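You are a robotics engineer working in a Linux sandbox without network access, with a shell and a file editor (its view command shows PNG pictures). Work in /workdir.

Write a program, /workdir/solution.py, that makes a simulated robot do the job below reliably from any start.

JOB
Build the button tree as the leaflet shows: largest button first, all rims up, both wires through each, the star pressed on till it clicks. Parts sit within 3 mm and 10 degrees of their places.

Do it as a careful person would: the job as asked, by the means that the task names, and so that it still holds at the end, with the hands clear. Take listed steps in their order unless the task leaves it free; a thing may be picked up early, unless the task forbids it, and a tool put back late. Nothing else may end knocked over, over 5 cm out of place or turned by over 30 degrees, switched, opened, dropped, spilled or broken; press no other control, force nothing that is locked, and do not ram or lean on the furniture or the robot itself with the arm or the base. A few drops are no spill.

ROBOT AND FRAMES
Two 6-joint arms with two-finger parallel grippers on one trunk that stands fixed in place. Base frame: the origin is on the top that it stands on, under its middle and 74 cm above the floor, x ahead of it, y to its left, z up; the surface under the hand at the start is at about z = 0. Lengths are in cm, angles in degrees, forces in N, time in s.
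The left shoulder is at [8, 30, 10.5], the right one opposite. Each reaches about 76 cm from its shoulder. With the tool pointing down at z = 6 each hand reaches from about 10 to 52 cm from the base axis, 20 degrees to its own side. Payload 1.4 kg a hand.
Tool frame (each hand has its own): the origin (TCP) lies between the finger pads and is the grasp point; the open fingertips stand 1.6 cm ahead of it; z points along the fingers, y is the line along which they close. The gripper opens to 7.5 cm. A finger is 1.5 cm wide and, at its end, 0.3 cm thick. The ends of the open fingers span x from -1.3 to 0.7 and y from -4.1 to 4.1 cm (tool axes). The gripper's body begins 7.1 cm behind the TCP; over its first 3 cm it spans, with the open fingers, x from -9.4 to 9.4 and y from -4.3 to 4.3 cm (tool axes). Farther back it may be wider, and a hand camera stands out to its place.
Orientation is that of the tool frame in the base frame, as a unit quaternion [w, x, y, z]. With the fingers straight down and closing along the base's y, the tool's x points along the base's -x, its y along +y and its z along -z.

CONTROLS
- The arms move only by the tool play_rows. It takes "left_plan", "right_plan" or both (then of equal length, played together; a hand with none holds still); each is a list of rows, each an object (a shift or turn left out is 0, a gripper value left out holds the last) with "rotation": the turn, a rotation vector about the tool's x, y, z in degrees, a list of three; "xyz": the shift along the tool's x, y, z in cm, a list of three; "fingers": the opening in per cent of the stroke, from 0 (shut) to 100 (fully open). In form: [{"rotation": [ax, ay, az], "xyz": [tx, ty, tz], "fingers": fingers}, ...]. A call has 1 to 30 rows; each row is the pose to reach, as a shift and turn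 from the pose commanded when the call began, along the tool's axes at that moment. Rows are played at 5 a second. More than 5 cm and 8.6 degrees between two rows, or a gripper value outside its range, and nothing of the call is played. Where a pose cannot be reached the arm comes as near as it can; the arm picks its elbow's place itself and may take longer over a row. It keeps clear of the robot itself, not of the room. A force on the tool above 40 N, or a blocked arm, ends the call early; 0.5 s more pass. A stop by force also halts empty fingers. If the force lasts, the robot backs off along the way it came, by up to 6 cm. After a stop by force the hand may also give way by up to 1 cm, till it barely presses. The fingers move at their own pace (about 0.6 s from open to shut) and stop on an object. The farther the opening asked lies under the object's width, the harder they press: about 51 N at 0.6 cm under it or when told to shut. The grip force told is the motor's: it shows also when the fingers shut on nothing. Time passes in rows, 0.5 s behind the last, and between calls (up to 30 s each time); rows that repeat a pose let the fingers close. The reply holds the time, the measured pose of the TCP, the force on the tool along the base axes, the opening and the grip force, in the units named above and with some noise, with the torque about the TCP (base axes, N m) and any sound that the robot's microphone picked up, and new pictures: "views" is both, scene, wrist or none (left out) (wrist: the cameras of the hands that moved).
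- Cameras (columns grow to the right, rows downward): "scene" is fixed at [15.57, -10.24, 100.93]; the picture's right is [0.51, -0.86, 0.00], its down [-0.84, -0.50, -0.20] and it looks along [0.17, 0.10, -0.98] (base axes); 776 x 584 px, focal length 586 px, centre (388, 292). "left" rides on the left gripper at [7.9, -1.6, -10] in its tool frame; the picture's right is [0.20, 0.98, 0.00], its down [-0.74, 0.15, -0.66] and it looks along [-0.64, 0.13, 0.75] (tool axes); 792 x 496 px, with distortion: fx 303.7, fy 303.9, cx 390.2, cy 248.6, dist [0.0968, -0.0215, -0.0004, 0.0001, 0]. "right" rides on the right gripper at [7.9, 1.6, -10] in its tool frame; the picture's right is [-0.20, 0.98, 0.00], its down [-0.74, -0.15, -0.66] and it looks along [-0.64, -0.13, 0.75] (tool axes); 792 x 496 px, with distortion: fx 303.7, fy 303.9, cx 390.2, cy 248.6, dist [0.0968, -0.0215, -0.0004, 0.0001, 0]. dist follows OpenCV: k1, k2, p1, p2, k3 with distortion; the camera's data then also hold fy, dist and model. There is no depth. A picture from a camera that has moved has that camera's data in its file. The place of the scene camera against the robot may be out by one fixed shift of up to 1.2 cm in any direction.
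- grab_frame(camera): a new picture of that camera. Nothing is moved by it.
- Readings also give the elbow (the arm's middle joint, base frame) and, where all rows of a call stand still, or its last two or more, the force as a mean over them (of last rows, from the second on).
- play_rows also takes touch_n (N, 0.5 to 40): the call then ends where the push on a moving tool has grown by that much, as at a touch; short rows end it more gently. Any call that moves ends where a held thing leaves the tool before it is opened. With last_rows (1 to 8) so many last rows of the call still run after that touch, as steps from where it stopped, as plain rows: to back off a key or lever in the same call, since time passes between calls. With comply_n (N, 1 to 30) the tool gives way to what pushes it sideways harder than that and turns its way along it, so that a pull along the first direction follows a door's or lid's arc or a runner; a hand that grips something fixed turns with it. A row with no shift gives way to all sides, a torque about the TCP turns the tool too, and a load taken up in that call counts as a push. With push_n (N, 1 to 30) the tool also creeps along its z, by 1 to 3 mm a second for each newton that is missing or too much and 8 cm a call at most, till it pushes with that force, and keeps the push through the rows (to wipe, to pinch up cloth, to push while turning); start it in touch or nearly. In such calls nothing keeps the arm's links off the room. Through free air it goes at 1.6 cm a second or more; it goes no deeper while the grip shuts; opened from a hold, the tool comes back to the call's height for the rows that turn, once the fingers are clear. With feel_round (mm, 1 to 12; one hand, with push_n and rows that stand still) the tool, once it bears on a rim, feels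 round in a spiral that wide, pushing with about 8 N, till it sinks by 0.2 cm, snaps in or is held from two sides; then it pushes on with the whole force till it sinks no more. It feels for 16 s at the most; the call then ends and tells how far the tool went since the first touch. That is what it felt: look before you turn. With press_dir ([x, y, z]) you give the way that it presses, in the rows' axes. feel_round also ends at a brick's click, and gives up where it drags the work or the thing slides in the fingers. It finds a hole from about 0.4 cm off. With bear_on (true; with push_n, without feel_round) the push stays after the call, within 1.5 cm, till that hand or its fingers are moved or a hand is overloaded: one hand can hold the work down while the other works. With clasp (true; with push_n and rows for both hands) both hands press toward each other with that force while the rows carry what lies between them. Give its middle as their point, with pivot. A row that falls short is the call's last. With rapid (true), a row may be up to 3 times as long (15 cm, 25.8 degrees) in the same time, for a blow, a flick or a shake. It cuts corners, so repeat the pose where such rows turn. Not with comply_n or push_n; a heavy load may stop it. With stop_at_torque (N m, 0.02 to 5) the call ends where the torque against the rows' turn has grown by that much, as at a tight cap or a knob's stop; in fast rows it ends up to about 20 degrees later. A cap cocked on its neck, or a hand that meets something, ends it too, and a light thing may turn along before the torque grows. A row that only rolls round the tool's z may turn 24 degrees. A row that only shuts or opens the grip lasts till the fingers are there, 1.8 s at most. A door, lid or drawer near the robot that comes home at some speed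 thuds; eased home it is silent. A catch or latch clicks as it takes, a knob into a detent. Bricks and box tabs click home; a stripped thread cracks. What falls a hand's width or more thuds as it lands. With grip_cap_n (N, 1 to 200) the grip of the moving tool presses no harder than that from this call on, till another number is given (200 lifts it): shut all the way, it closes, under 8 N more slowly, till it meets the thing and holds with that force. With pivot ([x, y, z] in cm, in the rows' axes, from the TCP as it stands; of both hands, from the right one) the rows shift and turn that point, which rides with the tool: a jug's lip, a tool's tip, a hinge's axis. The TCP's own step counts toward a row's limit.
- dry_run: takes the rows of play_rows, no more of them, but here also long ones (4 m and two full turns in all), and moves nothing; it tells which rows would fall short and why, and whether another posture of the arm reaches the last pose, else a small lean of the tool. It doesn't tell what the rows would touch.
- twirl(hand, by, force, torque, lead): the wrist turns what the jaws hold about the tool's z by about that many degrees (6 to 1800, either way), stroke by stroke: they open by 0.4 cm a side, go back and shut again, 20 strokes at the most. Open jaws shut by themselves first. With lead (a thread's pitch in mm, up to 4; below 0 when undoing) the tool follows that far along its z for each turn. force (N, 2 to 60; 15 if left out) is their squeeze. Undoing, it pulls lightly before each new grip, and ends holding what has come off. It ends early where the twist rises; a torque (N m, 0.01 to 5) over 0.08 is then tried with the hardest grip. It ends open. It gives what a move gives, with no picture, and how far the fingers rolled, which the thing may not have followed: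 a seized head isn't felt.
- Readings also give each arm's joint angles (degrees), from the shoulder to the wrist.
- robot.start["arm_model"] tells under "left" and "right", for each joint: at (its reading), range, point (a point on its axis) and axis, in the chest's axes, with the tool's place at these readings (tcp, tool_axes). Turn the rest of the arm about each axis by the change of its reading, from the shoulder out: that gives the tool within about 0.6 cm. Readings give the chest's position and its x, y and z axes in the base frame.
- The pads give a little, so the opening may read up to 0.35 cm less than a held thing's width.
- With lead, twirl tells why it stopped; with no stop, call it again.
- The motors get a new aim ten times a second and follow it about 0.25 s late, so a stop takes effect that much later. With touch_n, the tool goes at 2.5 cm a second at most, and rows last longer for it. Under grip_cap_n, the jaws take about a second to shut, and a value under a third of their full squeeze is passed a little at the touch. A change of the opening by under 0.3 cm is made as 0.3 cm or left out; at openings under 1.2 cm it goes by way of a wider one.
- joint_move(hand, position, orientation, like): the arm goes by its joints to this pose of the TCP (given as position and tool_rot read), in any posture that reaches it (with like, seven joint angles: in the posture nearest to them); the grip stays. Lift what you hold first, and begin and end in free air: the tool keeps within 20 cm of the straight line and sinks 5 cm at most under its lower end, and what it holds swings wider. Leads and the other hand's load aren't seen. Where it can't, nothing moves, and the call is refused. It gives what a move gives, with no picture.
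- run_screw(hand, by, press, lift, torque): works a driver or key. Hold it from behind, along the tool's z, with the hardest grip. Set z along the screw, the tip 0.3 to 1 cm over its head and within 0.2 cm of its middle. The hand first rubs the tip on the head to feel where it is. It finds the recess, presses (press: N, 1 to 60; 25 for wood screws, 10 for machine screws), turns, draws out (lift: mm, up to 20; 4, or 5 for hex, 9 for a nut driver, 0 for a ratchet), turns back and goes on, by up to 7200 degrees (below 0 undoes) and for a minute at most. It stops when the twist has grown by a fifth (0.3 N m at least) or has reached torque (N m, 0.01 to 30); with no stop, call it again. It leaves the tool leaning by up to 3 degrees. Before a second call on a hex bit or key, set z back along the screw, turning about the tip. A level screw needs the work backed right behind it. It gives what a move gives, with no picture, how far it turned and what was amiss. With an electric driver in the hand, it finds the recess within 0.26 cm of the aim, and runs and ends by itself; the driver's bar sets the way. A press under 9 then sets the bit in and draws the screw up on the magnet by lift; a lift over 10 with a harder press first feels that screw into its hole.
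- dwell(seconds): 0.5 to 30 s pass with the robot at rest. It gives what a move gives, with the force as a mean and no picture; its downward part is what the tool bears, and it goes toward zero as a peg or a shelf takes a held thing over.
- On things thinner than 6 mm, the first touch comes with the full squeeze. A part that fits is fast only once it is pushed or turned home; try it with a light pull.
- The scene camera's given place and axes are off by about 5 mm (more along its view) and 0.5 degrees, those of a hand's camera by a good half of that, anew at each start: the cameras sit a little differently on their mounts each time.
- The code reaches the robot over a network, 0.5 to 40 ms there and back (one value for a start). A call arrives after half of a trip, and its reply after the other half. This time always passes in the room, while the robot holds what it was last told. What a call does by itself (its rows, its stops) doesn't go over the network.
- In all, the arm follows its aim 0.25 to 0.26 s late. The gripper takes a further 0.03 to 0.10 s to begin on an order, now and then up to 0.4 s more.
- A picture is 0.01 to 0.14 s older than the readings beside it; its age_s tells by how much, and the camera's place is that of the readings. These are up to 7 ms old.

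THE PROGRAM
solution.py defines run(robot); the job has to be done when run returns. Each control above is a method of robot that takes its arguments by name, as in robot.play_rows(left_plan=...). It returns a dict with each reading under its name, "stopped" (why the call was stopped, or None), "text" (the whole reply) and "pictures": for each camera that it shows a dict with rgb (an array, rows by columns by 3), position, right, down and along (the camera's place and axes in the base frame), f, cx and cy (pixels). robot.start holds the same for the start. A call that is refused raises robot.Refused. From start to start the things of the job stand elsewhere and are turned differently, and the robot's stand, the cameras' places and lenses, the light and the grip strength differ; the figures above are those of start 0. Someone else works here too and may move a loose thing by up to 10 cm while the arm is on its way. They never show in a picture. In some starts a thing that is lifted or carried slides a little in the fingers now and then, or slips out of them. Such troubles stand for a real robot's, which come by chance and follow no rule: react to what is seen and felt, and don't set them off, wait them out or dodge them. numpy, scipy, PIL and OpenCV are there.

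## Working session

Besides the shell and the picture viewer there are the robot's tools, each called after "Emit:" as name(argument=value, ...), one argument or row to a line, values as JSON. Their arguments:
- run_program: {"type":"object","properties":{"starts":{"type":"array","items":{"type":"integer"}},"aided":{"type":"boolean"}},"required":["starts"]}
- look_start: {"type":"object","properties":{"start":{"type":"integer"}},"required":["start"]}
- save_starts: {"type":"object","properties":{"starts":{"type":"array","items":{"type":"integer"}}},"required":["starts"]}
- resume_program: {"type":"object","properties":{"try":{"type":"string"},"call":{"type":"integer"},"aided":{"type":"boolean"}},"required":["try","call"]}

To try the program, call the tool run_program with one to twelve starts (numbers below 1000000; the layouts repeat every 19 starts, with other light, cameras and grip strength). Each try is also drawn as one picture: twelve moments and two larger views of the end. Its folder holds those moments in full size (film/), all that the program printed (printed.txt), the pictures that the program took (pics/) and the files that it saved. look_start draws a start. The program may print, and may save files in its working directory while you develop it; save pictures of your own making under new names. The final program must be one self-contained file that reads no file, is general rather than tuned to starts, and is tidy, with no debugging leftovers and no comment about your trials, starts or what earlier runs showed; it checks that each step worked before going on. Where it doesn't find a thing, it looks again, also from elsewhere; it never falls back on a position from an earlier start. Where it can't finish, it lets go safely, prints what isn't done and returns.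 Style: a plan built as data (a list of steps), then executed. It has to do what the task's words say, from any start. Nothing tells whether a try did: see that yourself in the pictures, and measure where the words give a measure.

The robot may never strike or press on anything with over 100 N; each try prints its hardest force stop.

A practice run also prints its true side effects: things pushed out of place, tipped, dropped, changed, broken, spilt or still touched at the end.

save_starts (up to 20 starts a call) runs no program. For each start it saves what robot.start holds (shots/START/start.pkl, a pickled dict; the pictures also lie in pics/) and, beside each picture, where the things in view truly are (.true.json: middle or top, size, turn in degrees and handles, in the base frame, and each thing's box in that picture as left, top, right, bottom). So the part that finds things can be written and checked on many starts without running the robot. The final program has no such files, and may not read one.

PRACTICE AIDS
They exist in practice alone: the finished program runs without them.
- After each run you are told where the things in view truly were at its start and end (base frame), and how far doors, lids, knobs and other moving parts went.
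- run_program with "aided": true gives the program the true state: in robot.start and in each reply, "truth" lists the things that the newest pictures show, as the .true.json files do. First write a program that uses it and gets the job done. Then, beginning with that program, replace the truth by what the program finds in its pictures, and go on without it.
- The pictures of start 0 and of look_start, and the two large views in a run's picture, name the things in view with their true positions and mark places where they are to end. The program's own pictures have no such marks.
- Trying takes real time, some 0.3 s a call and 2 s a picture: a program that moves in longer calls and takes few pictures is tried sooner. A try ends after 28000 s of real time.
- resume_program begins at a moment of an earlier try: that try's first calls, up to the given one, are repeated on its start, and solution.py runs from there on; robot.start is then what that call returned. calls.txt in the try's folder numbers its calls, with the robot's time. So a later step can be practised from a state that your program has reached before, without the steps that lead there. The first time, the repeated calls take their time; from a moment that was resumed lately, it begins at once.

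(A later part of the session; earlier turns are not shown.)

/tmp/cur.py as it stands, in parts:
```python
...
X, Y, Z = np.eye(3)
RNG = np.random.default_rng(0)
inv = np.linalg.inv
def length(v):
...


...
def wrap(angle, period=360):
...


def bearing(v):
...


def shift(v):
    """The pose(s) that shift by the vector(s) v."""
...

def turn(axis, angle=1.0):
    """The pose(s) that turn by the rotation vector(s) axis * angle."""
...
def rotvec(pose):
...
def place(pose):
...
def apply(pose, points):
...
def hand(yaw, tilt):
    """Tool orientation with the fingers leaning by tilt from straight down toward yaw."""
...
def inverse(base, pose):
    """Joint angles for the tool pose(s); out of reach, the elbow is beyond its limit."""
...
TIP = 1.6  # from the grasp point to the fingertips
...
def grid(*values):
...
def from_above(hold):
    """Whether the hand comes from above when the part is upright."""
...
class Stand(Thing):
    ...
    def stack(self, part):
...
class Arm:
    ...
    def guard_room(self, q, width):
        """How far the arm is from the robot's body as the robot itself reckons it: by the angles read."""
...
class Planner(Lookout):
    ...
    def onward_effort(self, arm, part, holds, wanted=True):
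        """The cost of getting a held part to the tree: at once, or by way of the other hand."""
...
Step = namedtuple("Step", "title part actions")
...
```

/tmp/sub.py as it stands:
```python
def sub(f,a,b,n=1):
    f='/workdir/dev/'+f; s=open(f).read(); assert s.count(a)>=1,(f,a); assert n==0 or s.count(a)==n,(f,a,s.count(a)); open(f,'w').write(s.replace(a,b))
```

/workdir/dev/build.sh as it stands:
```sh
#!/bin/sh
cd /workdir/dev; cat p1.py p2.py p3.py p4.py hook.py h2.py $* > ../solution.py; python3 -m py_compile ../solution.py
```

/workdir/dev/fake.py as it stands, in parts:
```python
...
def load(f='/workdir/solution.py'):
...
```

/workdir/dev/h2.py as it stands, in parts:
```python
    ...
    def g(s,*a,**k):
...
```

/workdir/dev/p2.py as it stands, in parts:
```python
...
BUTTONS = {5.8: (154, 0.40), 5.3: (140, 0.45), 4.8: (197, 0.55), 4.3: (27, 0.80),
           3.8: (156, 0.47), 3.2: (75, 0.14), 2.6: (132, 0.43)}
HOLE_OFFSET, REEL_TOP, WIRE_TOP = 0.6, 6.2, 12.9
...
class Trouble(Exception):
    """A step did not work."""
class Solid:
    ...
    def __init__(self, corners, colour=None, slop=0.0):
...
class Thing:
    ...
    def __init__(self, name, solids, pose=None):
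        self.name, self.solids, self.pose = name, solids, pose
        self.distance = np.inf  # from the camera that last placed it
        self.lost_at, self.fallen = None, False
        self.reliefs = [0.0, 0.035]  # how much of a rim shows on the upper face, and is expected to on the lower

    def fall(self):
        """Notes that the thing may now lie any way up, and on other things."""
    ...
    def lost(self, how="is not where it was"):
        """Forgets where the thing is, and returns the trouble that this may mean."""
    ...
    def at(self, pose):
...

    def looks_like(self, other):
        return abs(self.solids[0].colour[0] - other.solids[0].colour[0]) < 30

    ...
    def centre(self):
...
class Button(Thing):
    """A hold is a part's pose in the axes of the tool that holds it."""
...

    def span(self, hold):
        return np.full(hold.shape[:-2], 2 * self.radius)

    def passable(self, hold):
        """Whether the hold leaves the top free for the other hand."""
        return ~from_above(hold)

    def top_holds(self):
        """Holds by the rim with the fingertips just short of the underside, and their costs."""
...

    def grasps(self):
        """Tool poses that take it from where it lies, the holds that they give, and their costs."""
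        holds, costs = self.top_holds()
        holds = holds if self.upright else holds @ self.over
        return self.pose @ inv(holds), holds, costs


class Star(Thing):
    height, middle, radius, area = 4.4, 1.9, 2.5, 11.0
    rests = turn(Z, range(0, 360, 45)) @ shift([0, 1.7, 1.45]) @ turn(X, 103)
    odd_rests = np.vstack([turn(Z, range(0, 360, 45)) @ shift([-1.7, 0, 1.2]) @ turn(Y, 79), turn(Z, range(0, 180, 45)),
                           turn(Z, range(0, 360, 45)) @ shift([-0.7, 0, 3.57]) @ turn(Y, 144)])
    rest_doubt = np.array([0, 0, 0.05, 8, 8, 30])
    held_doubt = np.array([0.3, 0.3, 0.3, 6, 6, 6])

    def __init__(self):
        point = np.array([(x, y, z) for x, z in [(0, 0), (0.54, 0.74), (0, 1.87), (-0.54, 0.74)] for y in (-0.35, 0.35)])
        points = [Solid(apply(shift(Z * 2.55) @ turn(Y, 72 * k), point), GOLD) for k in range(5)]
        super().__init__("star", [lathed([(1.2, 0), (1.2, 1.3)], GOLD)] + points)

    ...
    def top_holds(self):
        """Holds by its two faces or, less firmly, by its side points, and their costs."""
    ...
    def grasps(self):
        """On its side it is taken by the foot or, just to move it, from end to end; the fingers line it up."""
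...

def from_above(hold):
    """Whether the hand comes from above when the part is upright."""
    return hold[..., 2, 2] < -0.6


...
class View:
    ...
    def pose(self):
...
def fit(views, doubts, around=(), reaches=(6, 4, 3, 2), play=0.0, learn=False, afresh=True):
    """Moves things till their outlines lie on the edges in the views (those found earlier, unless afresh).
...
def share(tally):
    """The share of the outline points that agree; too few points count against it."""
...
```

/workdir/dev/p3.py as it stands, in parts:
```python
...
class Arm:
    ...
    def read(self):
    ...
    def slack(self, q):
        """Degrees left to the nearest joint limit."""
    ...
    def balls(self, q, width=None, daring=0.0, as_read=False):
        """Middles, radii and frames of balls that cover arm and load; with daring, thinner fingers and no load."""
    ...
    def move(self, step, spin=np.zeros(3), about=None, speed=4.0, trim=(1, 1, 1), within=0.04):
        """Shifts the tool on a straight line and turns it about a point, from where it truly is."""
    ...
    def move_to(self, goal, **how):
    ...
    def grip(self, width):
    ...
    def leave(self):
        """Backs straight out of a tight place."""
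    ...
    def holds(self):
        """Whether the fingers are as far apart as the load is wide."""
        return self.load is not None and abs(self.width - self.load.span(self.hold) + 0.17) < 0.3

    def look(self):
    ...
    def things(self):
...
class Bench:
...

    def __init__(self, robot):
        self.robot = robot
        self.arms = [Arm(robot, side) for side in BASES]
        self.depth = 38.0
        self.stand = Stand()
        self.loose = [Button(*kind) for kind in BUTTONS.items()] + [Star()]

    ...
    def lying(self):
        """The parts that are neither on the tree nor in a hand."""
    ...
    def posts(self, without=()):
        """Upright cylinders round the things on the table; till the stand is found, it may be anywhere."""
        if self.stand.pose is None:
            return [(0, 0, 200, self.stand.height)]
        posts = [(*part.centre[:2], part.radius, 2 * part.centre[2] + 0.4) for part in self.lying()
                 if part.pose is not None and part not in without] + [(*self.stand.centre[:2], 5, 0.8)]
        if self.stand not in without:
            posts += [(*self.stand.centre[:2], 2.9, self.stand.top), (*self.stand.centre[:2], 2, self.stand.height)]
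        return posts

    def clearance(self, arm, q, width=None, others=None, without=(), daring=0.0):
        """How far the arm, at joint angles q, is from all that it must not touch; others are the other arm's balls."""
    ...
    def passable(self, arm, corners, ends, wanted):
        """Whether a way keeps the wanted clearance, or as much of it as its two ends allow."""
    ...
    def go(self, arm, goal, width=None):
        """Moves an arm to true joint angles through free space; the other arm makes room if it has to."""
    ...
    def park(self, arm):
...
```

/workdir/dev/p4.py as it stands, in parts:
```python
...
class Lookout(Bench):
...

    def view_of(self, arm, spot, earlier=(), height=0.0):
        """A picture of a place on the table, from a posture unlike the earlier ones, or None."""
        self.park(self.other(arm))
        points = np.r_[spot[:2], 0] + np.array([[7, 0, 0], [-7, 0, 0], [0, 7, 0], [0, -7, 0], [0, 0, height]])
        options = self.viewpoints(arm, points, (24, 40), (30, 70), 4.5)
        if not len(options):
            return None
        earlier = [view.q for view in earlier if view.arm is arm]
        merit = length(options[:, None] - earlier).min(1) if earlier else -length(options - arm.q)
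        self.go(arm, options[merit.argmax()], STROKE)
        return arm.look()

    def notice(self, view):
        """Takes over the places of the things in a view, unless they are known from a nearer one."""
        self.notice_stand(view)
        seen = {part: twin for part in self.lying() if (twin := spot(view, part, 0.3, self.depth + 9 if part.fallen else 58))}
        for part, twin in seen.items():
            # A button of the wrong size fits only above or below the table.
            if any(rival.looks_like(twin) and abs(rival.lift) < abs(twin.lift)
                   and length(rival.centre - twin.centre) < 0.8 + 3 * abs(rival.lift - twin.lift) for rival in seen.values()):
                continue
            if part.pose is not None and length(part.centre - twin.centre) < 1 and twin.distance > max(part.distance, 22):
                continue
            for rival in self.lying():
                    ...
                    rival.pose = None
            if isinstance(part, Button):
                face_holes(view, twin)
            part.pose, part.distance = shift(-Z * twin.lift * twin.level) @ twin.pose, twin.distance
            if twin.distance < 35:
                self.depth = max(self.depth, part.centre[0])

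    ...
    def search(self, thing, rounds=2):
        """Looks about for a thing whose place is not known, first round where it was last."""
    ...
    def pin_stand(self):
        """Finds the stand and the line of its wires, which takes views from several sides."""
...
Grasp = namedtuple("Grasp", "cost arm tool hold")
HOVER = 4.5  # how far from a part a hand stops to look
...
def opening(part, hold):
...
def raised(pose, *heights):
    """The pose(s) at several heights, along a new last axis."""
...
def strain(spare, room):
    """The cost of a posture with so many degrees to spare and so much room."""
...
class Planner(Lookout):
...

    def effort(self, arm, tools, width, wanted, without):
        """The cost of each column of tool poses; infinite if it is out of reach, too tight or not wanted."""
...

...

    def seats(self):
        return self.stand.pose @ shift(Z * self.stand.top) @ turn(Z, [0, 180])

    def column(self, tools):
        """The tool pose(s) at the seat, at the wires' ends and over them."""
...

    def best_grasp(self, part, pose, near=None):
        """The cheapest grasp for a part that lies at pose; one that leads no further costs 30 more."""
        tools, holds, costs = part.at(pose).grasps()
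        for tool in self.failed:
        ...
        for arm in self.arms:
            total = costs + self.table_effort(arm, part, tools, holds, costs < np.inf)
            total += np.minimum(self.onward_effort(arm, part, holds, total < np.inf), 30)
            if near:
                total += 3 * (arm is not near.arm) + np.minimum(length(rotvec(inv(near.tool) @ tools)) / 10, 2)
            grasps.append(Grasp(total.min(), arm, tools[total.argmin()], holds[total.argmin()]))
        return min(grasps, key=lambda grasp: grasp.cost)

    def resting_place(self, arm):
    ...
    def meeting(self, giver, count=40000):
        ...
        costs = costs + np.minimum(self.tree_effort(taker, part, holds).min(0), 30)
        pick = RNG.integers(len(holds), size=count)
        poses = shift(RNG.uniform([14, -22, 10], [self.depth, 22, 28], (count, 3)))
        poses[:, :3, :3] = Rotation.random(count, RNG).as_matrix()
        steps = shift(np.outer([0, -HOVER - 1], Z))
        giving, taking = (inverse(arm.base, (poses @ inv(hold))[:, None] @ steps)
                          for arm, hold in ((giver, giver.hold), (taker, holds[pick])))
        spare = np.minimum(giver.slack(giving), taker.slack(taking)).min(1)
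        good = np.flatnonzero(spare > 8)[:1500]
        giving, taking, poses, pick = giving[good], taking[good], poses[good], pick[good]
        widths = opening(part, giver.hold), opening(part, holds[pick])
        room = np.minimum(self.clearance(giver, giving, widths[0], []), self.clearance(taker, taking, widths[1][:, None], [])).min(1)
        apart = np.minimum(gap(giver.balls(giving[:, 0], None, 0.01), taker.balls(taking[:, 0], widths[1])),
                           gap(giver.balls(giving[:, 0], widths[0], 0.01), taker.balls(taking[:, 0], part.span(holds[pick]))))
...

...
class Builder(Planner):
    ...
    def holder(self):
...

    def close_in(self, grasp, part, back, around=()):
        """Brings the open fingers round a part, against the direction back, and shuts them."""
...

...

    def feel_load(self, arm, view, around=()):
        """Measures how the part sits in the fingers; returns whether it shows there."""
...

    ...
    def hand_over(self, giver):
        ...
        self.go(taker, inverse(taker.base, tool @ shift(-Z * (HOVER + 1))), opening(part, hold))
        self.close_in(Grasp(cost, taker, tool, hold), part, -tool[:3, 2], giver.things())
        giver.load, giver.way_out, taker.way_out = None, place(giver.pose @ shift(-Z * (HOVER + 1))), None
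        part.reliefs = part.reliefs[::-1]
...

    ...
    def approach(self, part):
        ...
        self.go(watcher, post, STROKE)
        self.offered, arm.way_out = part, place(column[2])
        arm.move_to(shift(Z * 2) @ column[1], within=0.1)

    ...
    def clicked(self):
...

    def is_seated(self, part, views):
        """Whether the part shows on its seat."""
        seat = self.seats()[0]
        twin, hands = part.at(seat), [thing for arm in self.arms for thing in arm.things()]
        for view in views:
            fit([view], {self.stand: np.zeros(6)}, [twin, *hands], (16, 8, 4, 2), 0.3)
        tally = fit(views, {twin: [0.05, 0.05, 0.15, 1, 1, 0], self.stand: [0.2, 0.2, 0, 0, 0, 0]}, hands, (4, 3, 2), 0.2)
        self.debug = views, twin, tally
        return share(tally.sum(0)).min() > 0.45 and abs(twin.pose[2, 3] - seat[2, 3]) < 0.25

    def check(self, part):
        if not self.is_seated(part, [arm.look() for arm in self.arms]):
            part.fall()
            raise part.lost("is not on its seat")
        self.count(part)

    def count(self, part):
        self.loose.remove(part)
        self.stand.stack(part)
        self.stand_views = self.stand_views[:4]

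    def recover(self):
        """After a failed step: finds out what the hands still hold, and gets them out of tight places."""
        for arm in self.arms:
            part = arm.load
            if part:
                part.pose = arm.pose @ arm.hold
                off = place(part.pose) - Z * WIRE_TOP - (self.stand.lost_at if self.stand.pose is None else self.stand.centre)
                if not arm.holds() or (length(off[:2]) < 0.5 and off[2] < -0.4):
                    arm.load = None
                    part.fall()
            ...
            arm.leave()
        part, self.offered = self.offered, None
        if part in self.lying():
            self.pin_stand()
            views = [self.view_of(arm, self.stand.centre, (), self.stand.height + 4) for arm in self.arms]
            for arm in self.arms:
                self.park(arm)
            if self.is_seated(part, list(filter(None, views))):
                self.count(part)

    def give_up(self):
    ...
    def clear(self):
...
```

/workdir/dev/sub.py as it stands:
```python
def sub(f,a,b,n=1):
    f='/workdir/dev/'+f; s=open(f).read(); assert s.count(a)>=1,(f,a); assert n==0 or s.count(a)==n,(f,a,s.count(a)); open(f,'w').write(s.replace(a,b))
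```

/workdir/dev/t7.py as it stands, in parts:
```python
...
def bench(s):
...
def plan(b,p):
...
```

```bash
cd /workdir/dev && export OMP_NUM_THREADS=1 && python3 - <<'E'
from sub import sub
s=open('p4.py').read()
def between(a,b): i=s.index(a); return s[i:s.index(b,i)]
sub('p4.py',between('    def close_in(','    def feel_load('),'''    def locate(self, view, part, reach):
        """Brings the pose of a part before the open fingers up to date; a hand that holds it looks at it too."""
        giver = self.holder()
        if giver:
            theirs, hands = giver.look(), giver.things()
            part.pose = theirs.tool @ giver.hold
            fit([view], {part: np.zeros(6)}, hands, (2 * reach, reach, 8), 0.8)
            tally = fit([view, theirs], {part: 1.5 * part.held_doubt}, hands, (reach, 8, 5, 3, 2), 0.5)
        else:
            tally = fit([view], {part: [reach / 30] * 3 + [0] * 3}, (), (reach, 6, 3, 2))
        if share(tally).min() < 0.4:
            raise Trouble(f"the {part.name} is not before the fingers")
        if giver:
            giver.hold = inv(theirs.tool) @ part.pose

    def close_in(self, grasp, part, back, play=np.zeros(6)):
        """Brings the open fingers round a part, against the direction back, and shuts them."""
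        arm, between = grasp.arm, inv(grasp.tool) @ part.pose
        arm.way_out = place(arm.pose)
        for distance, reach in ((1.8, 16), (0, 10)):
            view = arm.look()
            view.play = play
            self.locate(view, part, reach)
            tool, play = arm.pose @ inv(view.tool) @ part.pose @ inv(between), view.play
            spin = rotvec(tool @ inv(arm.pose)) * bool(distance)
            arm.move(place(tool) + back * distance - place(arm.pose), spin, speed=2.5, trim=(1, 1, 0.5), within=0.08)
        arm.way_out = place(tool) + back * HOVER
        arm.grip(0)
        arm.load, arm.hold, arm.found = part, grasp.hold, part.pose
        if not arm.holds():
            arm.load = None
            part.fallen = True
            arm.grip(opening(part, grasp.hold))
            raise Trouble(f"the fingers do not shut squarely on the {part.name}")

    def hover(self, part):
        """Brings open fingers over a part, and follows it till it shows under them; returns the grasp."""
        grasp = None
        for _ in range(6):
            self.search(part)
            grasp, last = self.best_grasp(part, part.pose, grasp), grasp
            if grasp.cost == np.inf:
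                part.fallen = True
                raise part.lost("lies where no hand can take it")
            arm, over = grasp.arm, shift(Z * HOVER) @ grasp.tool
            off = inv(over) @ arm.pose
            if last and part.distance < 23 and length(place(off)) < 1.5 and length(rotvec(off)) < 10:
                return grasp
            self.park(self.other(arm))
            self.failed.append(grasp.tool)
            self.go(arm, inverse(arm.base, over), opening(part, grasp.hold))
            if length(place(over) - place(arm.pose)) > 0.7:
                arm.move_to(over, within=0.5)
            self.failed.pop()
            if self.perched(part):
                return grasp
            part.lost()
            self.notice(arm.look())
            self.pin_stand()
        self.failed.append(grasp.tool)
        raise Trouble(f"the {part.name} does not stay in sight")

    def take(self, part):
        """Picks a part up."""
        grasp = self.hover(part)
        self.failed.append(grasp.tool)
        part.distance = np.inf
        try:
            self.close_in(grasp, part, Z)
        except Trouble:
            part.lost()
            raise
        self.failed.pop()
        grasp.arm.leave()

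''')
sub('p4.py','''        self.close_in(Grasp(cost, taker, tool, hold), part, -tool[:3, 2], giver.things())
''','''        view = taker.look()
        self.locate(view, part, 16)
        if length(rotvec(part.pose @ inv(tool @ hold))) > 7:
            return  # it sits askew, which calls for another meeting
        self.close_in(Grasp(cost, taker, part.pose @ inv(hold), hold), part, -tool[:3, 2], view.play)
''')
sub('p4.py',between('    def effort(','    def seats('),'''    def effort(self, arm, tools, width, wanted, without, give=0.0):
        """The cost of each column of tool poses; infinite if it is out of reach, too tight or not wanted."""
        q, other = inverse(arm.base, tools), self.other(arm)
        spare, room = arm.slack(q).min(1) + 2 * give, np.zeros(len(q))
        wanted = wanted & (spare > 2.5)
        if wanted.any():
            widths = np.broadcast_to(width, len(q))[wanted, None]
            room[wanted] = self.clearance(arm, q[wanted], widths, [other.balls(other.rest)], without, 1.0).min(1)
        return strain(spare, room + give)

    def table_effort(self, arm, part, tools, hold, wanted=True, give=0.0):
        without = [part, self.stand] if self.perched(part) else [part]
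        return self.effort(arm, raised(tools, 0, HOVER), opening(part, hold), wanted, without, give)

''')
sub('p4.py','''            total = costs + self.table_effort(arm, part, tools, holds, costs < np.inf)
''','''            give = 0.6 if near and near.arm is arm else 0.3 * bool(self.failed)
            total = costs + self.table_effort(arm, part, tools, holds, costs < np.inf, give)
''')
sub('p4.py','''3 * (arm is not near.arm) + np.minimum(length(rotvec(inv(near.tool) @ tools)) / 10, 2)''','''8 * (arm is not near.arm) + np.minimum(length(rotvec(inv(near.tool) @ tools)) / 5, 4)''')
sub('p4.py',between('        pick = RNG.integers(len(holds)','        widths = opening(part, giver.hold)'),'''        poses = shift(RNG.uniform([14, -22, 10], [self.depth, 22, 28], (count, 3)))
        poses[:, :3, :3] = Rotation.random(count, RNG).as_matrix()
        steps, odds = shift(np.outer([0, -HOVER - 1], Z)), np.exp(-costs / 10)
        poses = RNG.choice(poses[giver.slack(inverse(giver.base, poses @ inv(giver.hold))) > 8], count)
        pick = RNG.choice(len(holds), count, p=odds / odds.sum())
        giving, taking = (inverse(arm.base, (poses @ inv(hold))[:, None] @ steps)
                          for arm, hold in ((giver, giver.hold), (taker, holds[pick])))
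        spare = np.minimum(giver.slack(giving), taker.slack(taking)).min(1)
        good = np.argsort(costs[pick] + strain(spare / 2, 9))[:1200]
        giving, taking, poses, pick = giving[good], taking[good], poses[good], pick[good]
''')
sub('p4.py','''    def view_of(self, arm''','''    def perched(self, part):
        """Whether a part is known to sit loosely on the tree."""
        return part in self.lying() and part.pose is not None and part.centre[2] > REEL_TOP

    def view_of(self, arm''')
sub('p4.py',between('    def is_seated(','    def count('),'''    def is_seated(self, part, views):
        """Whether the part shows on its seat."""
        seat = self.seats()[0]
        twin, hands = part.at(seat), [thing for arm in self.arms for thing in arm.things()]
        for view in views:
            fit([view], {self.stand: np.zeros(6)}, [twin, *hands], (16, 8, 4, 2), 0.3)
        tally = fit(views, {twin: [0.05, 0.05, 0.15, 1, 1, 0], self.stand: [0.2, 0.2, 0, 0, 0, 0]}, hands, (4, 3, 2), 0.2)
        self.debug = views, twin, tally
        shows = share(tally.sum(0)).min() > 0.45 and abs(twin.pose[2, 3] - seat[2, 3]) < 0.25
        return shows and (self.clicked() or isinstance(part, Button))

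    def find_perched(self, part, views):
        """Looks for a part that has stuck on the wires."""
        best, doubt = 0.55, [0.6, 0.6, 1, 20, 20, 20 * isinstance(part, Star)]
        leans = [np.eye(4), *turn(Z, range(0, 360, 90)) @ shift(X * 0.6) @ turn(Y, 25)]
        for height, lean in product(np.arange(WIRE_TOP - 0.4, self.stand.top, -1.5), leans):
            twin = part.at(shift(Z * height) @ self.stand.pose @ lean)
            score = share(fit(views, {twin: doubt}, [self.stand], (14, 8, 4, 2))).min()
            if score > best and twin.centre[2] > self.stand.top + 0.3:
                best, part.pose = score, twin.pose

    def check(self, part):
        if not self.is_seated(part, [arm.look() for arm in self.arms]):
            part.fall()
            raise part.lost("is not on its seat")
        self.count(part)

''')
sub('p4.py','''                if not arm.holds() or (length(off[:2]) < 0.5 and off[2] < -0.4):
''','''                threaded = length(off[:2]) < 0.5 and off[2] < -0.4 and (self.clicked() or isinstance(part, Button))
                if threaded or not arm.holds():
''')
sub('p4.py','''        part, self.offered = self.offered, None
        if part in self.lying():
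            self.pin_stand()
            views = [self.view_of(arm, self.stand.centre, (), self.stand.height + 4) for arm in self.arms]
            for arm in self.arms:
                self.park(arm)
            if self.is_seated(part, list(filter(None, views))):
                self.count(part)
''','''        part = self.loose[0] if self.loose else None
        if part in self.lying() and part.pose is None and part.lost_at is not None and part.lost_at[2] > REEL_TOP:
            self.pin_stand()
            if length((part.lost_at - self.stand.centre)[:2]) < 6:
                self.look_on_tree(part)

    def look_on_tree(self, part):
        """Looks whether a part that was let go over the tree is on its seat, or has stuck above it."""
        views = [view for arm in self.arms * 2 if (view := self.view_of(arm, self.stand.centre, (), self.stand.height + 4))]
        self.clear()
        if self.is_seated(part, views):
            self.count(part)
        else:
            self.find_perched(part, views)
''')
sub('p4.py','''    def __init__(self, robot):
        super().__init__(robot)
        self.offered = None  # the part that has last been over the wires

''','')
sub('p4.py','''        self.offered, arm.way_out = part, place(column[2])''','''        arm.way_out = place(column[2])''')
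sub('p4.py','''        self.loose.remove(part)
''','''        self.loose.remove(part)
        self.failed = []
''')
sub('p4.py','''            part.pose, part.distance = shift(-Z * twin.lift * twin.level) @ twin.pose, twin.distance
''','''            part.pose, part.distance = twin.on_table() if twin.level else twin.pose, twin.distance
''')
sub('p2.py','''    def looks_like(''','''    def on_table(self):
        """Its pose as spotted, set down on the table."""
        return shift(-Z * self.lift) @ self.pose

    def looks_like(''')
sub('p2.py','''    def span(self, hold):
        return np.full(''','''    def on_table(self):
        return shift(self.centre * [1, 1, 0]) @ turn(Z, bearing(self.pose[:3, 0]))

    def span(self, hold):
        return np.full(''')
sub('p2.py','''    rests = turn(Z, range(0, 360, 45)) @ shift([0, 1.7, 1.45]) @ turn(X, 103)
    odd_rests = np.vstack([turn(Z, range(0, 360, 45)) @ shift([-1.7, 0, 1.2]) @ turn(Y, 79), turn(Z, range(0, 180, 45)),
''','''    rests = np.vstack([turn(Z, range(0, 360, 45)) @ shift([0, 1.7, 1.45]) @ turn(X, 103), turn(Z, range(0, 180, 45))])
    odd_rests = np.vstack([turn(Z, range(0, 360, 45)) @ shift([-1.7, 0, 1.2]) @ turn(Y, 79),
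''')
sub('p2.py','''        self.lost_at, self.fallen = None, False
''','''        self.lift, self.level = 0.0, True  # how far over the table it was spotted, and whether it lies on it
        self.lost_at, self.fallen = None, False
''')
E
cat t7.py; grep -n "def go" -A3 p3.py
```

```text
# planner feasibility on true layouts
from dv import *
def bench(s):
    st=pickle.load(open(f'/workdir/shots/{s}/start.pkl','rb')); b=Builder(types.SimpleNamespace(start=st)); T=layout(s)
    t=T['tree stand']; b.stand.pose=shift([*t['centre'][:2],0])@turn(Z,t['yaw'])
    for p in b.loose:
        t=T.get(2*p.radius if isinstance(p,Button) else 'tree star')
        if t is None: continue
        p.pose=turn(Z,t['yaw'])@p.rests[0]; p.pose=shift((np.array(t['centre'])-p.centre)*[1,1,0])@p.pose
        b.depth=max(b.depth,t['centre'][0])
    b.depth=max(b.depth,b.stand.centre[0])
    for a in b.arms: setq(a,a.rest)
    return b
def setq(a,q,w=7.5):
    T=forward(a.told_base,q); a.reply=dict(a.reply); a.reply[a.side+'_position']=place(T); a.reply[a.side+'_tool_rot']=np.roll(Rotation.from_matrix(T[:3,:3]).as_quat(),1); a.aim=q; a.reply[a.side+'_width']=w
def mv(b,a,q,w):
    o=b.other(a); q0=o.q; b.go(a,q,w); return '' if np.allclose(q0,o.q) else '#'
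Arm.travel=lambda s,way,width=None: setq(s,way[-1],s.width if width is None else width)
Arm.grip=lambda s,w: setq(s,s.q,w)
def plan(b,p):
    x=''; a=None
    try:
        for _ in range(8):
            if a is None:
                g=b.best_grasp(p,p.pose); a=g.arm; x+=f'{a.side[0]}{g.cost:.0f}'
                if g.cost==np.inf: raise Trouble('no grasp')
                x+=mv(b,a,inverse(a.base,shift(Z*HOVER)@g.tool),opening(p,g.hold)); setq(a,a.q,p.span(g.hold)); a.load,a.hold,a.found=p,g.hold,p.pose
            elif b.onward_effort(a,p,a.hold[None])[0]==np.inf:
                p.pose=b.resting_place(a); x+='>'+mv(b,a,inverse(a.base,shift(Z*HOVER)@p.pose@inv(a.hold)),a.width); a.load=None; setq(a,a.rest); a=None
            elif not from_above(a.hold):
                q,g=b.meeting(a); x+='H(%.0f,%.0f,%.1f,%.1f,%d,%d)'%b.dbg; x+=mv(b,a,q,a.width); t=g.arm; setq(t,t.rest,opening(p,g.hold)); x+=mv(b,t,inverse(t.base,g.tool@shift(-Z*5.5)),p.span(g.hold))
                a.load=None; setq(a,a.rest); a=t; a.load,a.hold=p,g.hold
            else: break
        else: raise Trouble('loop')
        col=b.column(b.seats()[b.tree_effort(a,p,a.hold[None]).argmin()]@inv(a.hold)); q=b.watch_post(a,col); w=b.other(a); e=place(forward(w.base,q)@w.mount)-b.stand.centre-Z*WIRE_TOP
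        x+=f'/{length(e):.0f},{abs(wrap(bearing(e)-bearing(place(col[0]@a.mount)-b.stand.centre))):.0f}'+mv(b,w,q,7.5)+mv(b,a,inverse(a.base,col[2]),a.width)+mv(b,w,q,7.5)+f'w{p.span(a.hold):.1f}'*isinstance(p,Star)
    except Trouble as e: x+='!'+str(e)[:19]
    for a in b.arms: a.load=None; setq(a,a.rest)
    return x
def do(s):
    b=bench(s); o=[]; t0=time.time()
    for p in list(b.loose):
        o.append('?' if p.pose is None else plan(b,p)); b.loose.remove(p); b.stand.stack(p)
    return ' '.join([str(s),*o,f'{time.time()-t0:.0f}s'])
if __name__=='__main__':
    import multiprocessing as mp
    print('\n'.join(mp.Pool(2).map(do,range(19),1)))
264:    def go(self, arm, goal, width=None):
265-        """Moves an arm to true joint angles through free space; the other arm makes room if it has to."""
266-        arm.leave()
267-        if np.abs(arm.q - goal).max() < 2.5 and (width is None or abs(width - arm.width) < 0.3):
```

```bash
cd /workdir/dev && export OMP_NUM_THREADS=1 && python3 - <<'E'
from sub import sub
sub('p3.py','''part.radius, 2 * part.centre[2] + 0.4) for part in self.lying()
                 if part.pose''','''part.radius, part.centre[2] + min(part.centre[2], 2) + 0.4)
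                 for part in self.lying() if part.pose''')
sub('t7.py','elif b.onward_effort(a,p,a.hold[None])[0]==np.inf:','elif not p.passable(a.hold) and b.onward_effort(a,p,a.hold[None])[0]==np.inf:')
sub('t7.py','elif not from_above(a.hold):','elif p.passable(a.hold):')
sub('t7.py',"x+='H(%.0f,%.0f,%.1f,%.1f,%d,%d)'%b.dbg","x+='H(%.0f,%d)'%(b.dbg[0],b.dbg[-1])")
sub('t7.py',"""f'/{length(e):.0f},{abs(wrap(bearing(e)-bearing(place(col[0]@a.mount)-b.stand.centre))):.0f}'+""","")
E
time python3 t7.py
```

```text
0 r1 l1 l2 r1 l1 r1 l1 r4H(4,773)w0.7 10s
1 r1 l1# l1 l2 l1 r1 l2 r1H(6,674)w0.7 13s
2 r1 l1# l1 l1 l1 r2 l1 r13H(9,95)#w0.7 14s
3 r2 l1 l2 r1 l1 l1 l1 r7H(10,770)w3.6 9s
4 r2 l1 l1 l1# ? l1# l1 l2H(6,327)w0.7 12s
5 l1# l1 l1 l1 r5 r2 l1 r3H(7,707)#w0.7 13s
6 l1# r3 l1 l1# l1 l2# l1 r1H(5,675)w0.7 14s
7 r1 l1 l1 l1# linf!no grasp r2 l2 r1H(5,347)#w0.7 12s
8 r1 r1# r2# r1 r2# r1# r2# l8H(8,121)#w0.7 14s
9 r2 l1 l1 l1# l1 l2# l2 l3H(7,210)w0.7 13s
10 l2 l1 l1 l1# l1 l2 l2 r2H(6,683)#w0.7 12s
11 r2 l1# l7 l2 l1 l1# l1# linf!no grasp 13s
12 r1 l1 l1 r2 l1 l1 l2 r4H(6,245)#w0.7 10s
13 r2 l1 l1 l1# l1 l1# l2 r35>r1H(6,670)w0.7 15s
14 l1# r1# l1 l1# l1 r1 l4 r1H(5,584)w0.7 15s
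15 r2 l1 l1 r1 l1 r1 r1 r1H(6,305)#w0.7 9s
16 r2 l1 l2 l1# l1 l1# l1 r1H(6,422)w0.7 13s
17 l1# l1 l2 l1# l1 l1# l1 r1H(6,281)#w0.7 14s
18 ? l1 l2 l1# r2# l1# l2 r1H(5,548)#w0.7 12s
real	2m4.678s
user	3m30.188s
sys	0m22.201s
```

```bash
cd /workdir/dev && export OMP_NUM_THREADS=1 && python3 - <<'E'
from sub import sub
sub('p4.py','''    def best_grasp(self, part, pose, near=None):
        """The cheapest grasp for a part that lies at pose; one that leads no further costs 30 more."""
''','''    def best_grasp(self, part, pose, near=None, give=0.0):
        """The cheapest grasp for a part that lies at pose, if need be with less room than is usually kept.

        A grasp that leads no further costs 30 more; one like the grasp near is preferred.
        """
''')
sub('p4.py','''            give = 0.6 if near and near.arm is arm else 0.3 * bool(self.failed)
            total = costs + self.table_effort(arm, part, tools, holds, costs < np.inf, give)
''','''            kept = near is not None and near.arm is arm
            total = costs + self.table_effort(arm, part, tools, holds, costs < np.inf, max(give, 0.5 * kept))
''')
sub('p4.py','8 * (arm is not near.arm)','8 * (not kept)')
sub('p4.py','''        return min(grasps, key=lambda grasp: grasp.cost)
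''','''        best = min(grasps, key=lambda grasp: grasp.cost)
        return self.best_grasp(part, pose, near, give + 0.3) if best.cost == np.inf and give < 0.8 else best
''')
E
cat > t8.py <<'E'
from t7 import *
for s,k in ((7,4),(11,7)):
    b=bench(s)
    for p in list(b.loose)[:k]: b.loose.remove(p); b.stand.stack(p)
    p=b.loose[0]; g=b.best_grasp(p,p.pose); a=g.arm; q=inverse(a.base,raised(g.tool,0,HOVER))
    print(s,plan(b,p),a.side,g.cost,q.round(),a.guard_room(q,opening(p,g.hold)),b.clearance(a,q,opening(p,g.hold),None,[p],1))
E
python3 t8.py
```

```text
7 l42>l1 left 42.0017826549357 [[ 48.   9.  45.  65.  -6. -10.]
 [ 48.   2.  40.  77.  -6. -10.]] [0.5 0.8] [1.24 1.7 ]
11 linf!no grasp left inf [[ -87.   21.   29.   11.  -13. -158.]
 [ -87.   15.   24.   21.  -13. -158.]] [-0.07  0.01] [0.38 0.52]
```

```bash
cd /workdir/dev && export OMP_NUM_THREADS=1 && cat > t8.py <<'E'
from t7 import *
b=bench(11)
for p in list(b.loose)[:7]: b.loose.remove(p); b.stand.stack(p)
p=b.loose[0]; print(p.centre,bearing(p.pose[:3,2]))
yaw,askew,tilt,side=grid([0,90,180,270],range(-40,41,8),range(-40,56,8),[-15,0,15])
for name,along,sel,w in (('foot',.7,yaw%180==0,4.2),('points',3.0,yaw%180==0,5),('ends',2.2,yaw%180>0,6.2)):
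  mid=apply(p.pose,np.array([[0,0,along]]))[0]-Z*.2*(name!='foot')
  tools=shift(mid)@hand(bearing(p.pose[:3,2])+yaw+askew,tilt)@turn(X,side)@shift([.1,0,.65-TIP])
  for a in b.arms:
    q=inverse(a.base,raised(tools,0,HOVER)); ok=sel&(a.slack(q).min(1)>2)
    if not ok.any(): continue
    c=b.clearance(a,q[ok],w,None,[p],1).min(1); g=a.guard_room(q[ok],w).min(1)
    for k in np.argsort(-c)[:4]: print(name,a.side,[int(v[ok][k]) for v in (yaw,askew,tilt,side)],'room %.2f guard %.2f'%(c[k],g[k]),q[ok][k,0].round())
E
python3 t8.py
```

```text
[  3.   -16.1    1.02] 92.00000000000001
foot left [180, -16, 48, 15] room 0.59 guard 0.06 [-84.  24.  22.   2. -29.  15.]
foot left [180, -32, 48, 0] room 0.36 guard -0.10 [-87.  22.  23.   2. -24.  24.]
foot left [180, -24, 48, 0] room 0.05 guard 0.05 [-89.  21.  26.  -2. -17.  16.]
foot left [180, -40, 48, 0] room 0.03 guard -0.31 [-85.  24.  19.   7. -30.  32.]
foot right [0, -16, -24, -15] room 0.84 guard 0.22 [80.  7. 43. 63. 16.  3.]
foot right [0, -24, -16, 0] room 0.74 guard 0.16 [89. -2. 46. 61.  6. 20.]
foot right [0, -16, -32, -15] room 0.70 guard 0.13 [79. 15. 39. 67. 17.  3.]
foot right [0, -24, -24, 0] room 0.69 guard 0.13 [87.  7. 41. 65.  8. 17.]
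points left [180, -24, 40, 15] room 1.21 guard 0.58 [-84.  26.  14.  19. -31.  25.]
points left [180, -32, 48, 15] room 1.16 guard 0.87 [-82.  26.  18.  14. -40.  33.]
points left [180, -24, 48, 15] room 1.16 guard 1.35 [-83.  23.  24.   5. -35.  24.]
points left [180, -40, 48, 15] room 1.16 guard 0.47 [-81.  30.  11.  24. -45.  44.]
points right [0, -24, 8, 0] room 1.77 guard 0.85 [ 98. -21.  56.  48.  -4.  30.]
points right [0, -40, 0, 0] room 1.31 guard 0.54 [ 91. -14.  53.  52.   0.  39.]
points right [0, -32, 8, 0] room 1.26 guard 0.51 [ 97. -21.  56.  49.  -5.  37.]
points right [0, -40, -32, -15] room 1.22 guard 0.91 [69. 14. 42. 61. 24. 16.]
ends left [90, 32, 48, -15] room 0.78 guard 0.32 [-86.  20.  29.  -1. -29.  42.]
ends left [90, 40, 48, 0] room 0.73 guard 0.15 [-83.  25.  18.  14. -37.  43.]
ends left [90, 24, 48, -15] room 0.63 guard 0.09 [-84.  22.  24.   6. -36.  51.]
ends left [90, 24, 40, -15] room 0.58 guard 0.05 [-87.  23.  20.  14. -28.  53.]
ends right [270, 32, -40, 15] room 0.85 guard 0.24 [76. 26. 33. 72. 13. 32.]
ends right [270, 32, -32, 15] room 0.79 guard 0.19 [79. 19. 36. 69. 10. 37.]
ends right [270, 40, -24, 0] room 0.75 guard 0.17 [76.  5. 45. 61. 13. 32.]
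ends right [270, 40, -32, 0] room 0.73 guard 0.15 [74. 13. 41. 64. 16. 28.]
```

```bash
cd /workdir/dev && export OMP_NUM_THREADS=1 && python3 - <<'E'
from sub import sub
s=open('p2.py').read()
def between(a,b): i=s.index(a); return s[i:s.index(b,i)]
sub('p2.py',between('''    def span(self, hold):
        """The width between''','    def passable(self, hold):\n        return self.span'),'''    def span(self, hold):
        """The width between the fingers: across the points, the faces or the foot, or from end to end."""
        closing = np.abs(hold[..., 1, :3]).argmax(-1)
        across = np.where(apply(inv(hold), Z[None])[..., 0, 2] > 1.8, 3.2, 2.4)
        return np.where(from_above(hold), np.choose(closing, [3.56, 0.7, 0]), np.where(closing == 2, self.height, across))

''')
sub('p2.py',between('''    def grasps(self):
        """On its side''','\n\ndef from_above'),'''    def grasps(self):
        """On its side it is taken by the foot or, just to move it, from end to end or from a point to a notch."""
        if self.upright:
            holds, costs = self.top_holds()
            return self.pose @ inv(holds), holds, costs
        # Each way: the place along the star, the fingers' turn, how far they may be askew and line it up, a cost.
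        ways = np.array([(0.7, 0, askew, (askew / 14) ** 2) for askew in (-24, -12, 0, 12, 24)]
                        + [(self.height / 2, 90, 0, 4), (2.55, 18, 0, 6), (2.55, -18, 0, 6)])
        way, side, tilt = grid(range(len(ways)), [0, 180], range(-32, 41, 6))
        along, yaw, askew, costs = ways[way.astype(int)].T
        middles = apply(self.pose, np.outer(along, Z)) - np.outer(0.1 * (along > 1), Z)
        tools, lined_up = (shift(middles) @ hand(bearing(self.pose[:3, 2]) + side + yaw + off, tilt)
                           @ shift([0.1, 0, 0.65 - TIP]) for off in (askew, 0))
        awkward = (along < 1) & np.where(side, tilt > 15, tilt < 0)
        return tools, inv(lined_up) @ self.pose, np.where(awkward, np.inf, costs + ((tilt - 12) / 25) ** 2)
''')
sub('p3.py','''< 0.3

    def look''','''< 0.35

    def look''')
E
cat > t8.py <<'E'
from t7 import *
for s,k in ((11,7),(13,7)):
    b=bench(s)
    for p in list(b.loose)[:k]: b.loose.remove(p); b.stand.stack(p)
    p=b.loose[0]; g=b.best_grasp(p,p.pose); a=g.arm; q=inverse(a.base,raised(g.tool,0,HOVER))
    print(s,a.side,g.cost,p.span(g.hold),q.round(),a.guard_room(q,opening(p,g.hold)),b.clearance(a,q,opening(p,g.hold),None,[p],1),plan(b,p))
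T,H,C=p.grasps(); print(np.unique(p.span(H[C<np.inf]),return_counts=True),from_above(H[C<np.inf]).sum(),np.unique(p.span(p.top_holds()[0])))
E
python3 t8.py
```

```text
11 left inf 2.4 [[ -87.   21.   29.   11.  -13. -158.]
 [ -87.   15.   24.   21.  -13. -158.]] [-0.07  0.01] [0.38 0.52] linf!no grasp
13 right 35.25280390189446 4.4 [[ 28. -23.  57.  52.  -9.  63.]
 [ 28. -26.  48.  64.  -9.  63.]] [2.28 2.39] [2.11 4.08] r35>r1H(6,683)w0.7
(array([2.4, 3.2, 4.4]), array([75, 52, 26])) 0 [0.7  3.56]
```

```bash
cd /workdir/dev && export OMP_NUM_THREADS=1 && cat > t8.py <<'E'
from t7 import *
b=bench(11)
for p in list(b.loose)[:7]: b.loose.remove(p); b.stand.stack(p)
p=b.loose[0]; a=b.arms[1]
for along,yw in ((2.55,-18),(3.13,0),(3.13,-12),(3.13,-24),(2.55,-54)):
  mid=apply(p.pose,np.array([[0,0,along]]))[0]-Z*.1; tilt=np.arange(-32,41,6)
  tools=shift(mid)@hand(bearing(p.pose[:3,2])+yw,tilt)@shift([.1,0,.65-TIP]); q=inverse(a.base,raised(tools,0,HOVER))
  for w in (5,4.2): print(along,yw,w,b.clearance(a,q,w,None,[p],1).min(1).round(1))
  print('    guard',a.guard_room(q,5).min(1).round(1),'slack',a.slack(q).min(1).round())
E
python3 t8.py
```

```text
2.55 -18 5 [-3.  -2.5 -1.9 -1.2 -0.3  0.3  0.5 -0.3 -0.6 -0.3 -0.8 -1.3 -1.9]
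2.55 -18 4.2 [-2.6 -2.2 -1.6 -0.9 -0.3  0.3  0.5 -0.3 -0.6 -0.3 -0.8 -1.2 -1.7]
    guard [-2.3 -2.  -1.6 -1.1 -0.5  0.2 -0.  -0.5 -0.7 -0.5 -0.8 -1.2 -1.6] slack [ 9. 12. 15. 18. 21. 23. 26. 27. 24. 20. 17. 14. 12.]
3.13 0 5 [-6.  -6.5 -5.8 -5.1 -3.6 -1.6 -2.7 -5.  -6.3 -5.9 -8.1 -8.8 -7.2]
3.13 0 4.2 [-6.  -6.5 -5.8 -5.1 -3.6 -1.6 -2.7 -5.  -6.3 -5.9 -8.1 -8.8 -7.2]
    guard [-4.3 -4.7 -4.2 -3.7 -2.7 -1.4 -1.9 -3.  -3.7 -3.5 -4.6 -5.  -4.2] slack [ 7. 11. 14. 18. 21. 24. 27. 28. 24. 20. 16. 12.  9.]
3.13 -12 5 [-4.1 -3.6 -3.  -2.2 -1.6 -0.6 -0.3 -1.4 -2.1 -1.9 -3.  -3.3 -2.6]
3.13 -12 4.2 [-4.1 -3.6 -3.  -2.2 -1.6 -0.6 -0.3 -1.4 -2.1 -1.9 -3.  -3.3 -2.6]
    guard [-3.1 -2.8 -2.3 -1.8 -1.4 -0.6 -0.5 -1.3 -1.6 -1.5 -2.  -2.2 -1.8] slack [ 8. 11. 15. 18. 21. 24. 27. 28. 24. 20. 17. 13. 10.]
3.13 -24 5 [-3.3 -3.  -2.5 -1.9 -1.2 -0.2  1.2  1.7  1.   0.4 -0.2 -0.8 -1.4]
3.13 -24 4.2 [-2.8 -2.5 -2.1 -1.5 -0.8  0.1  1.2  1.8  1.1  0.5 -0.  -0.7 -1.4]
    guard [-2.5 -2.3 -2.  -1.6 -1.1 -0.5  0.5  0.8  0.4 -0.1 -0.5 -0.9 -1.3] slack [ 9. 12. 15. 18. 21. 24. 26. 28. 24. 21. 18. 15. 12.]
2.55 -54 5 [ 1.8  1.8  1.8  1.4  0.9  0.4 -0.1 -0.5 -1.  -1.4 -1.8 -1.4 -1. ]
2.55 -54 4.2 [ 2.   2.   2.   1.8  1.4  0.9  0.4 -0.1 -0.5 -1.  -1.4 -1.1 -0.6]
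    guard [ 0.9  0.9  0.9  0.6  0.3 -0.1 -0.4 -0.7 -1.  -1.3 -1.6 -1.3 -1. ] slack [14. 16. 18. 20. 21. 22. 23. 24. 24. 24. 21. 13.  6.]
```

```bash
cd /workdir/dev && export OMP_NUM_THREADS=1 && python3 - <<'E'
from sub import sub
sub('p2.py','''[(self.height / 2, 90, 0, 4), (2.55, 18, 0, 6), (2.55, -18, 0, 6)])''','''[(2.2, 90, 0, 4)] + [(along, sign * yaw, 0, 7) for along, yaw in ((2.55, 18), (2.9, 30), (2.2, 60)) for sign in (-1, 1)])''')
sub('p2.py','''from end to end or from a point to a notch''','''from end to end or across its head''')
sub('p2.py','''> 1.8, 3.2, 2.4)''','''> 1.6, 3.2, 2.4)''')
sub('p2.py','''    def passable(self, hold):
        return self.span(hold) == 2.4
''','''    def passable(self, hold):
        return self.span(hold) == 2.4

    def fills(self, hold, width):
        return super().fills(hold, width) if from_above(hold) or self.passable(hold) else width > 1.5
''')
sub('p2.py','''    def on_table(self):
        """Its pose''','''    def fills(self, hold, width):
        """Whether fingers that are so far apart can be holding it in that way."""
        return abs(width + 0.17 - self.span(hold)) < 0.3

    def on_table(self):
        """Its pose''')
sub('p3.py','''        """Whether the fingers are as far apart as the load is wide."""
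        return self.load is not None and abs(self.width - self.load.span(self.hold) + 0.17) < 0.35
''','''        return self.load is not None and self.load.fills(self.hold, self.width)
''')
E
cat > t8.py <<'E'
from t7 import *
for s,k in ((11,7),(13,7)):
    b=bench(s)
    for p in list(b.loose)[:k]: b.loose.remove(p); b.stand.stack(p)
    p=b.loose[0]; g=b.best_grasp(p,p.pose); a=g.arm; q=inverse(a.base,raised(g.tool,0,HOVER))
    print(s,a.side,g.cost,p.span(g.hold),q.round(),a.guard_room(q,opening(p,g.hold)),b.clearance(a,q,opening(p,g.hold),None,[p],1),plan(b,p))
T,H,C=p.grasps(); print(np.unique(p.span(H[C<np.inf]),return_counts=True),from_above(H[C<np.inf]).sum(),np.unique(p.span(p.top_holds()[0])))
E
python3 t8.py
cat > x_star.py <<'E'

# practice only: goes straight to the star
_mp=make_plan
def make_plan(b):
    P=_mp(b); del b.loose[:-1]
    b.loose=[Button(*k) for k in BUTTONS.items()]+b.loose
    return [P[0],Step('star',b.loose[-1],[b.fetch])]
E
./build.sh x_star.py
```

```text
11 right 39.42585969708039 3.2 [[ 95. -18.  54.  50.  -2.  33.]
 [ 95. -21.  46.  62.  -2.  33.]] [0.67 1.66] [1.5  1.66] r39>r1H(5,393)#w0.7
13 right 35.25280390189446 4.4 [[ 28. -23.  57.  52.  -9.  63.]
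 [ 28. -26.  48.  64.  -9.  63.]] [2.28 2.39] [2.11 4.08] r35>r1H(6,665)w0.7
(array([2.4, 3.2, 4.4]), array([ 75, 104,  78])) 0 [0.7  3.56]
```

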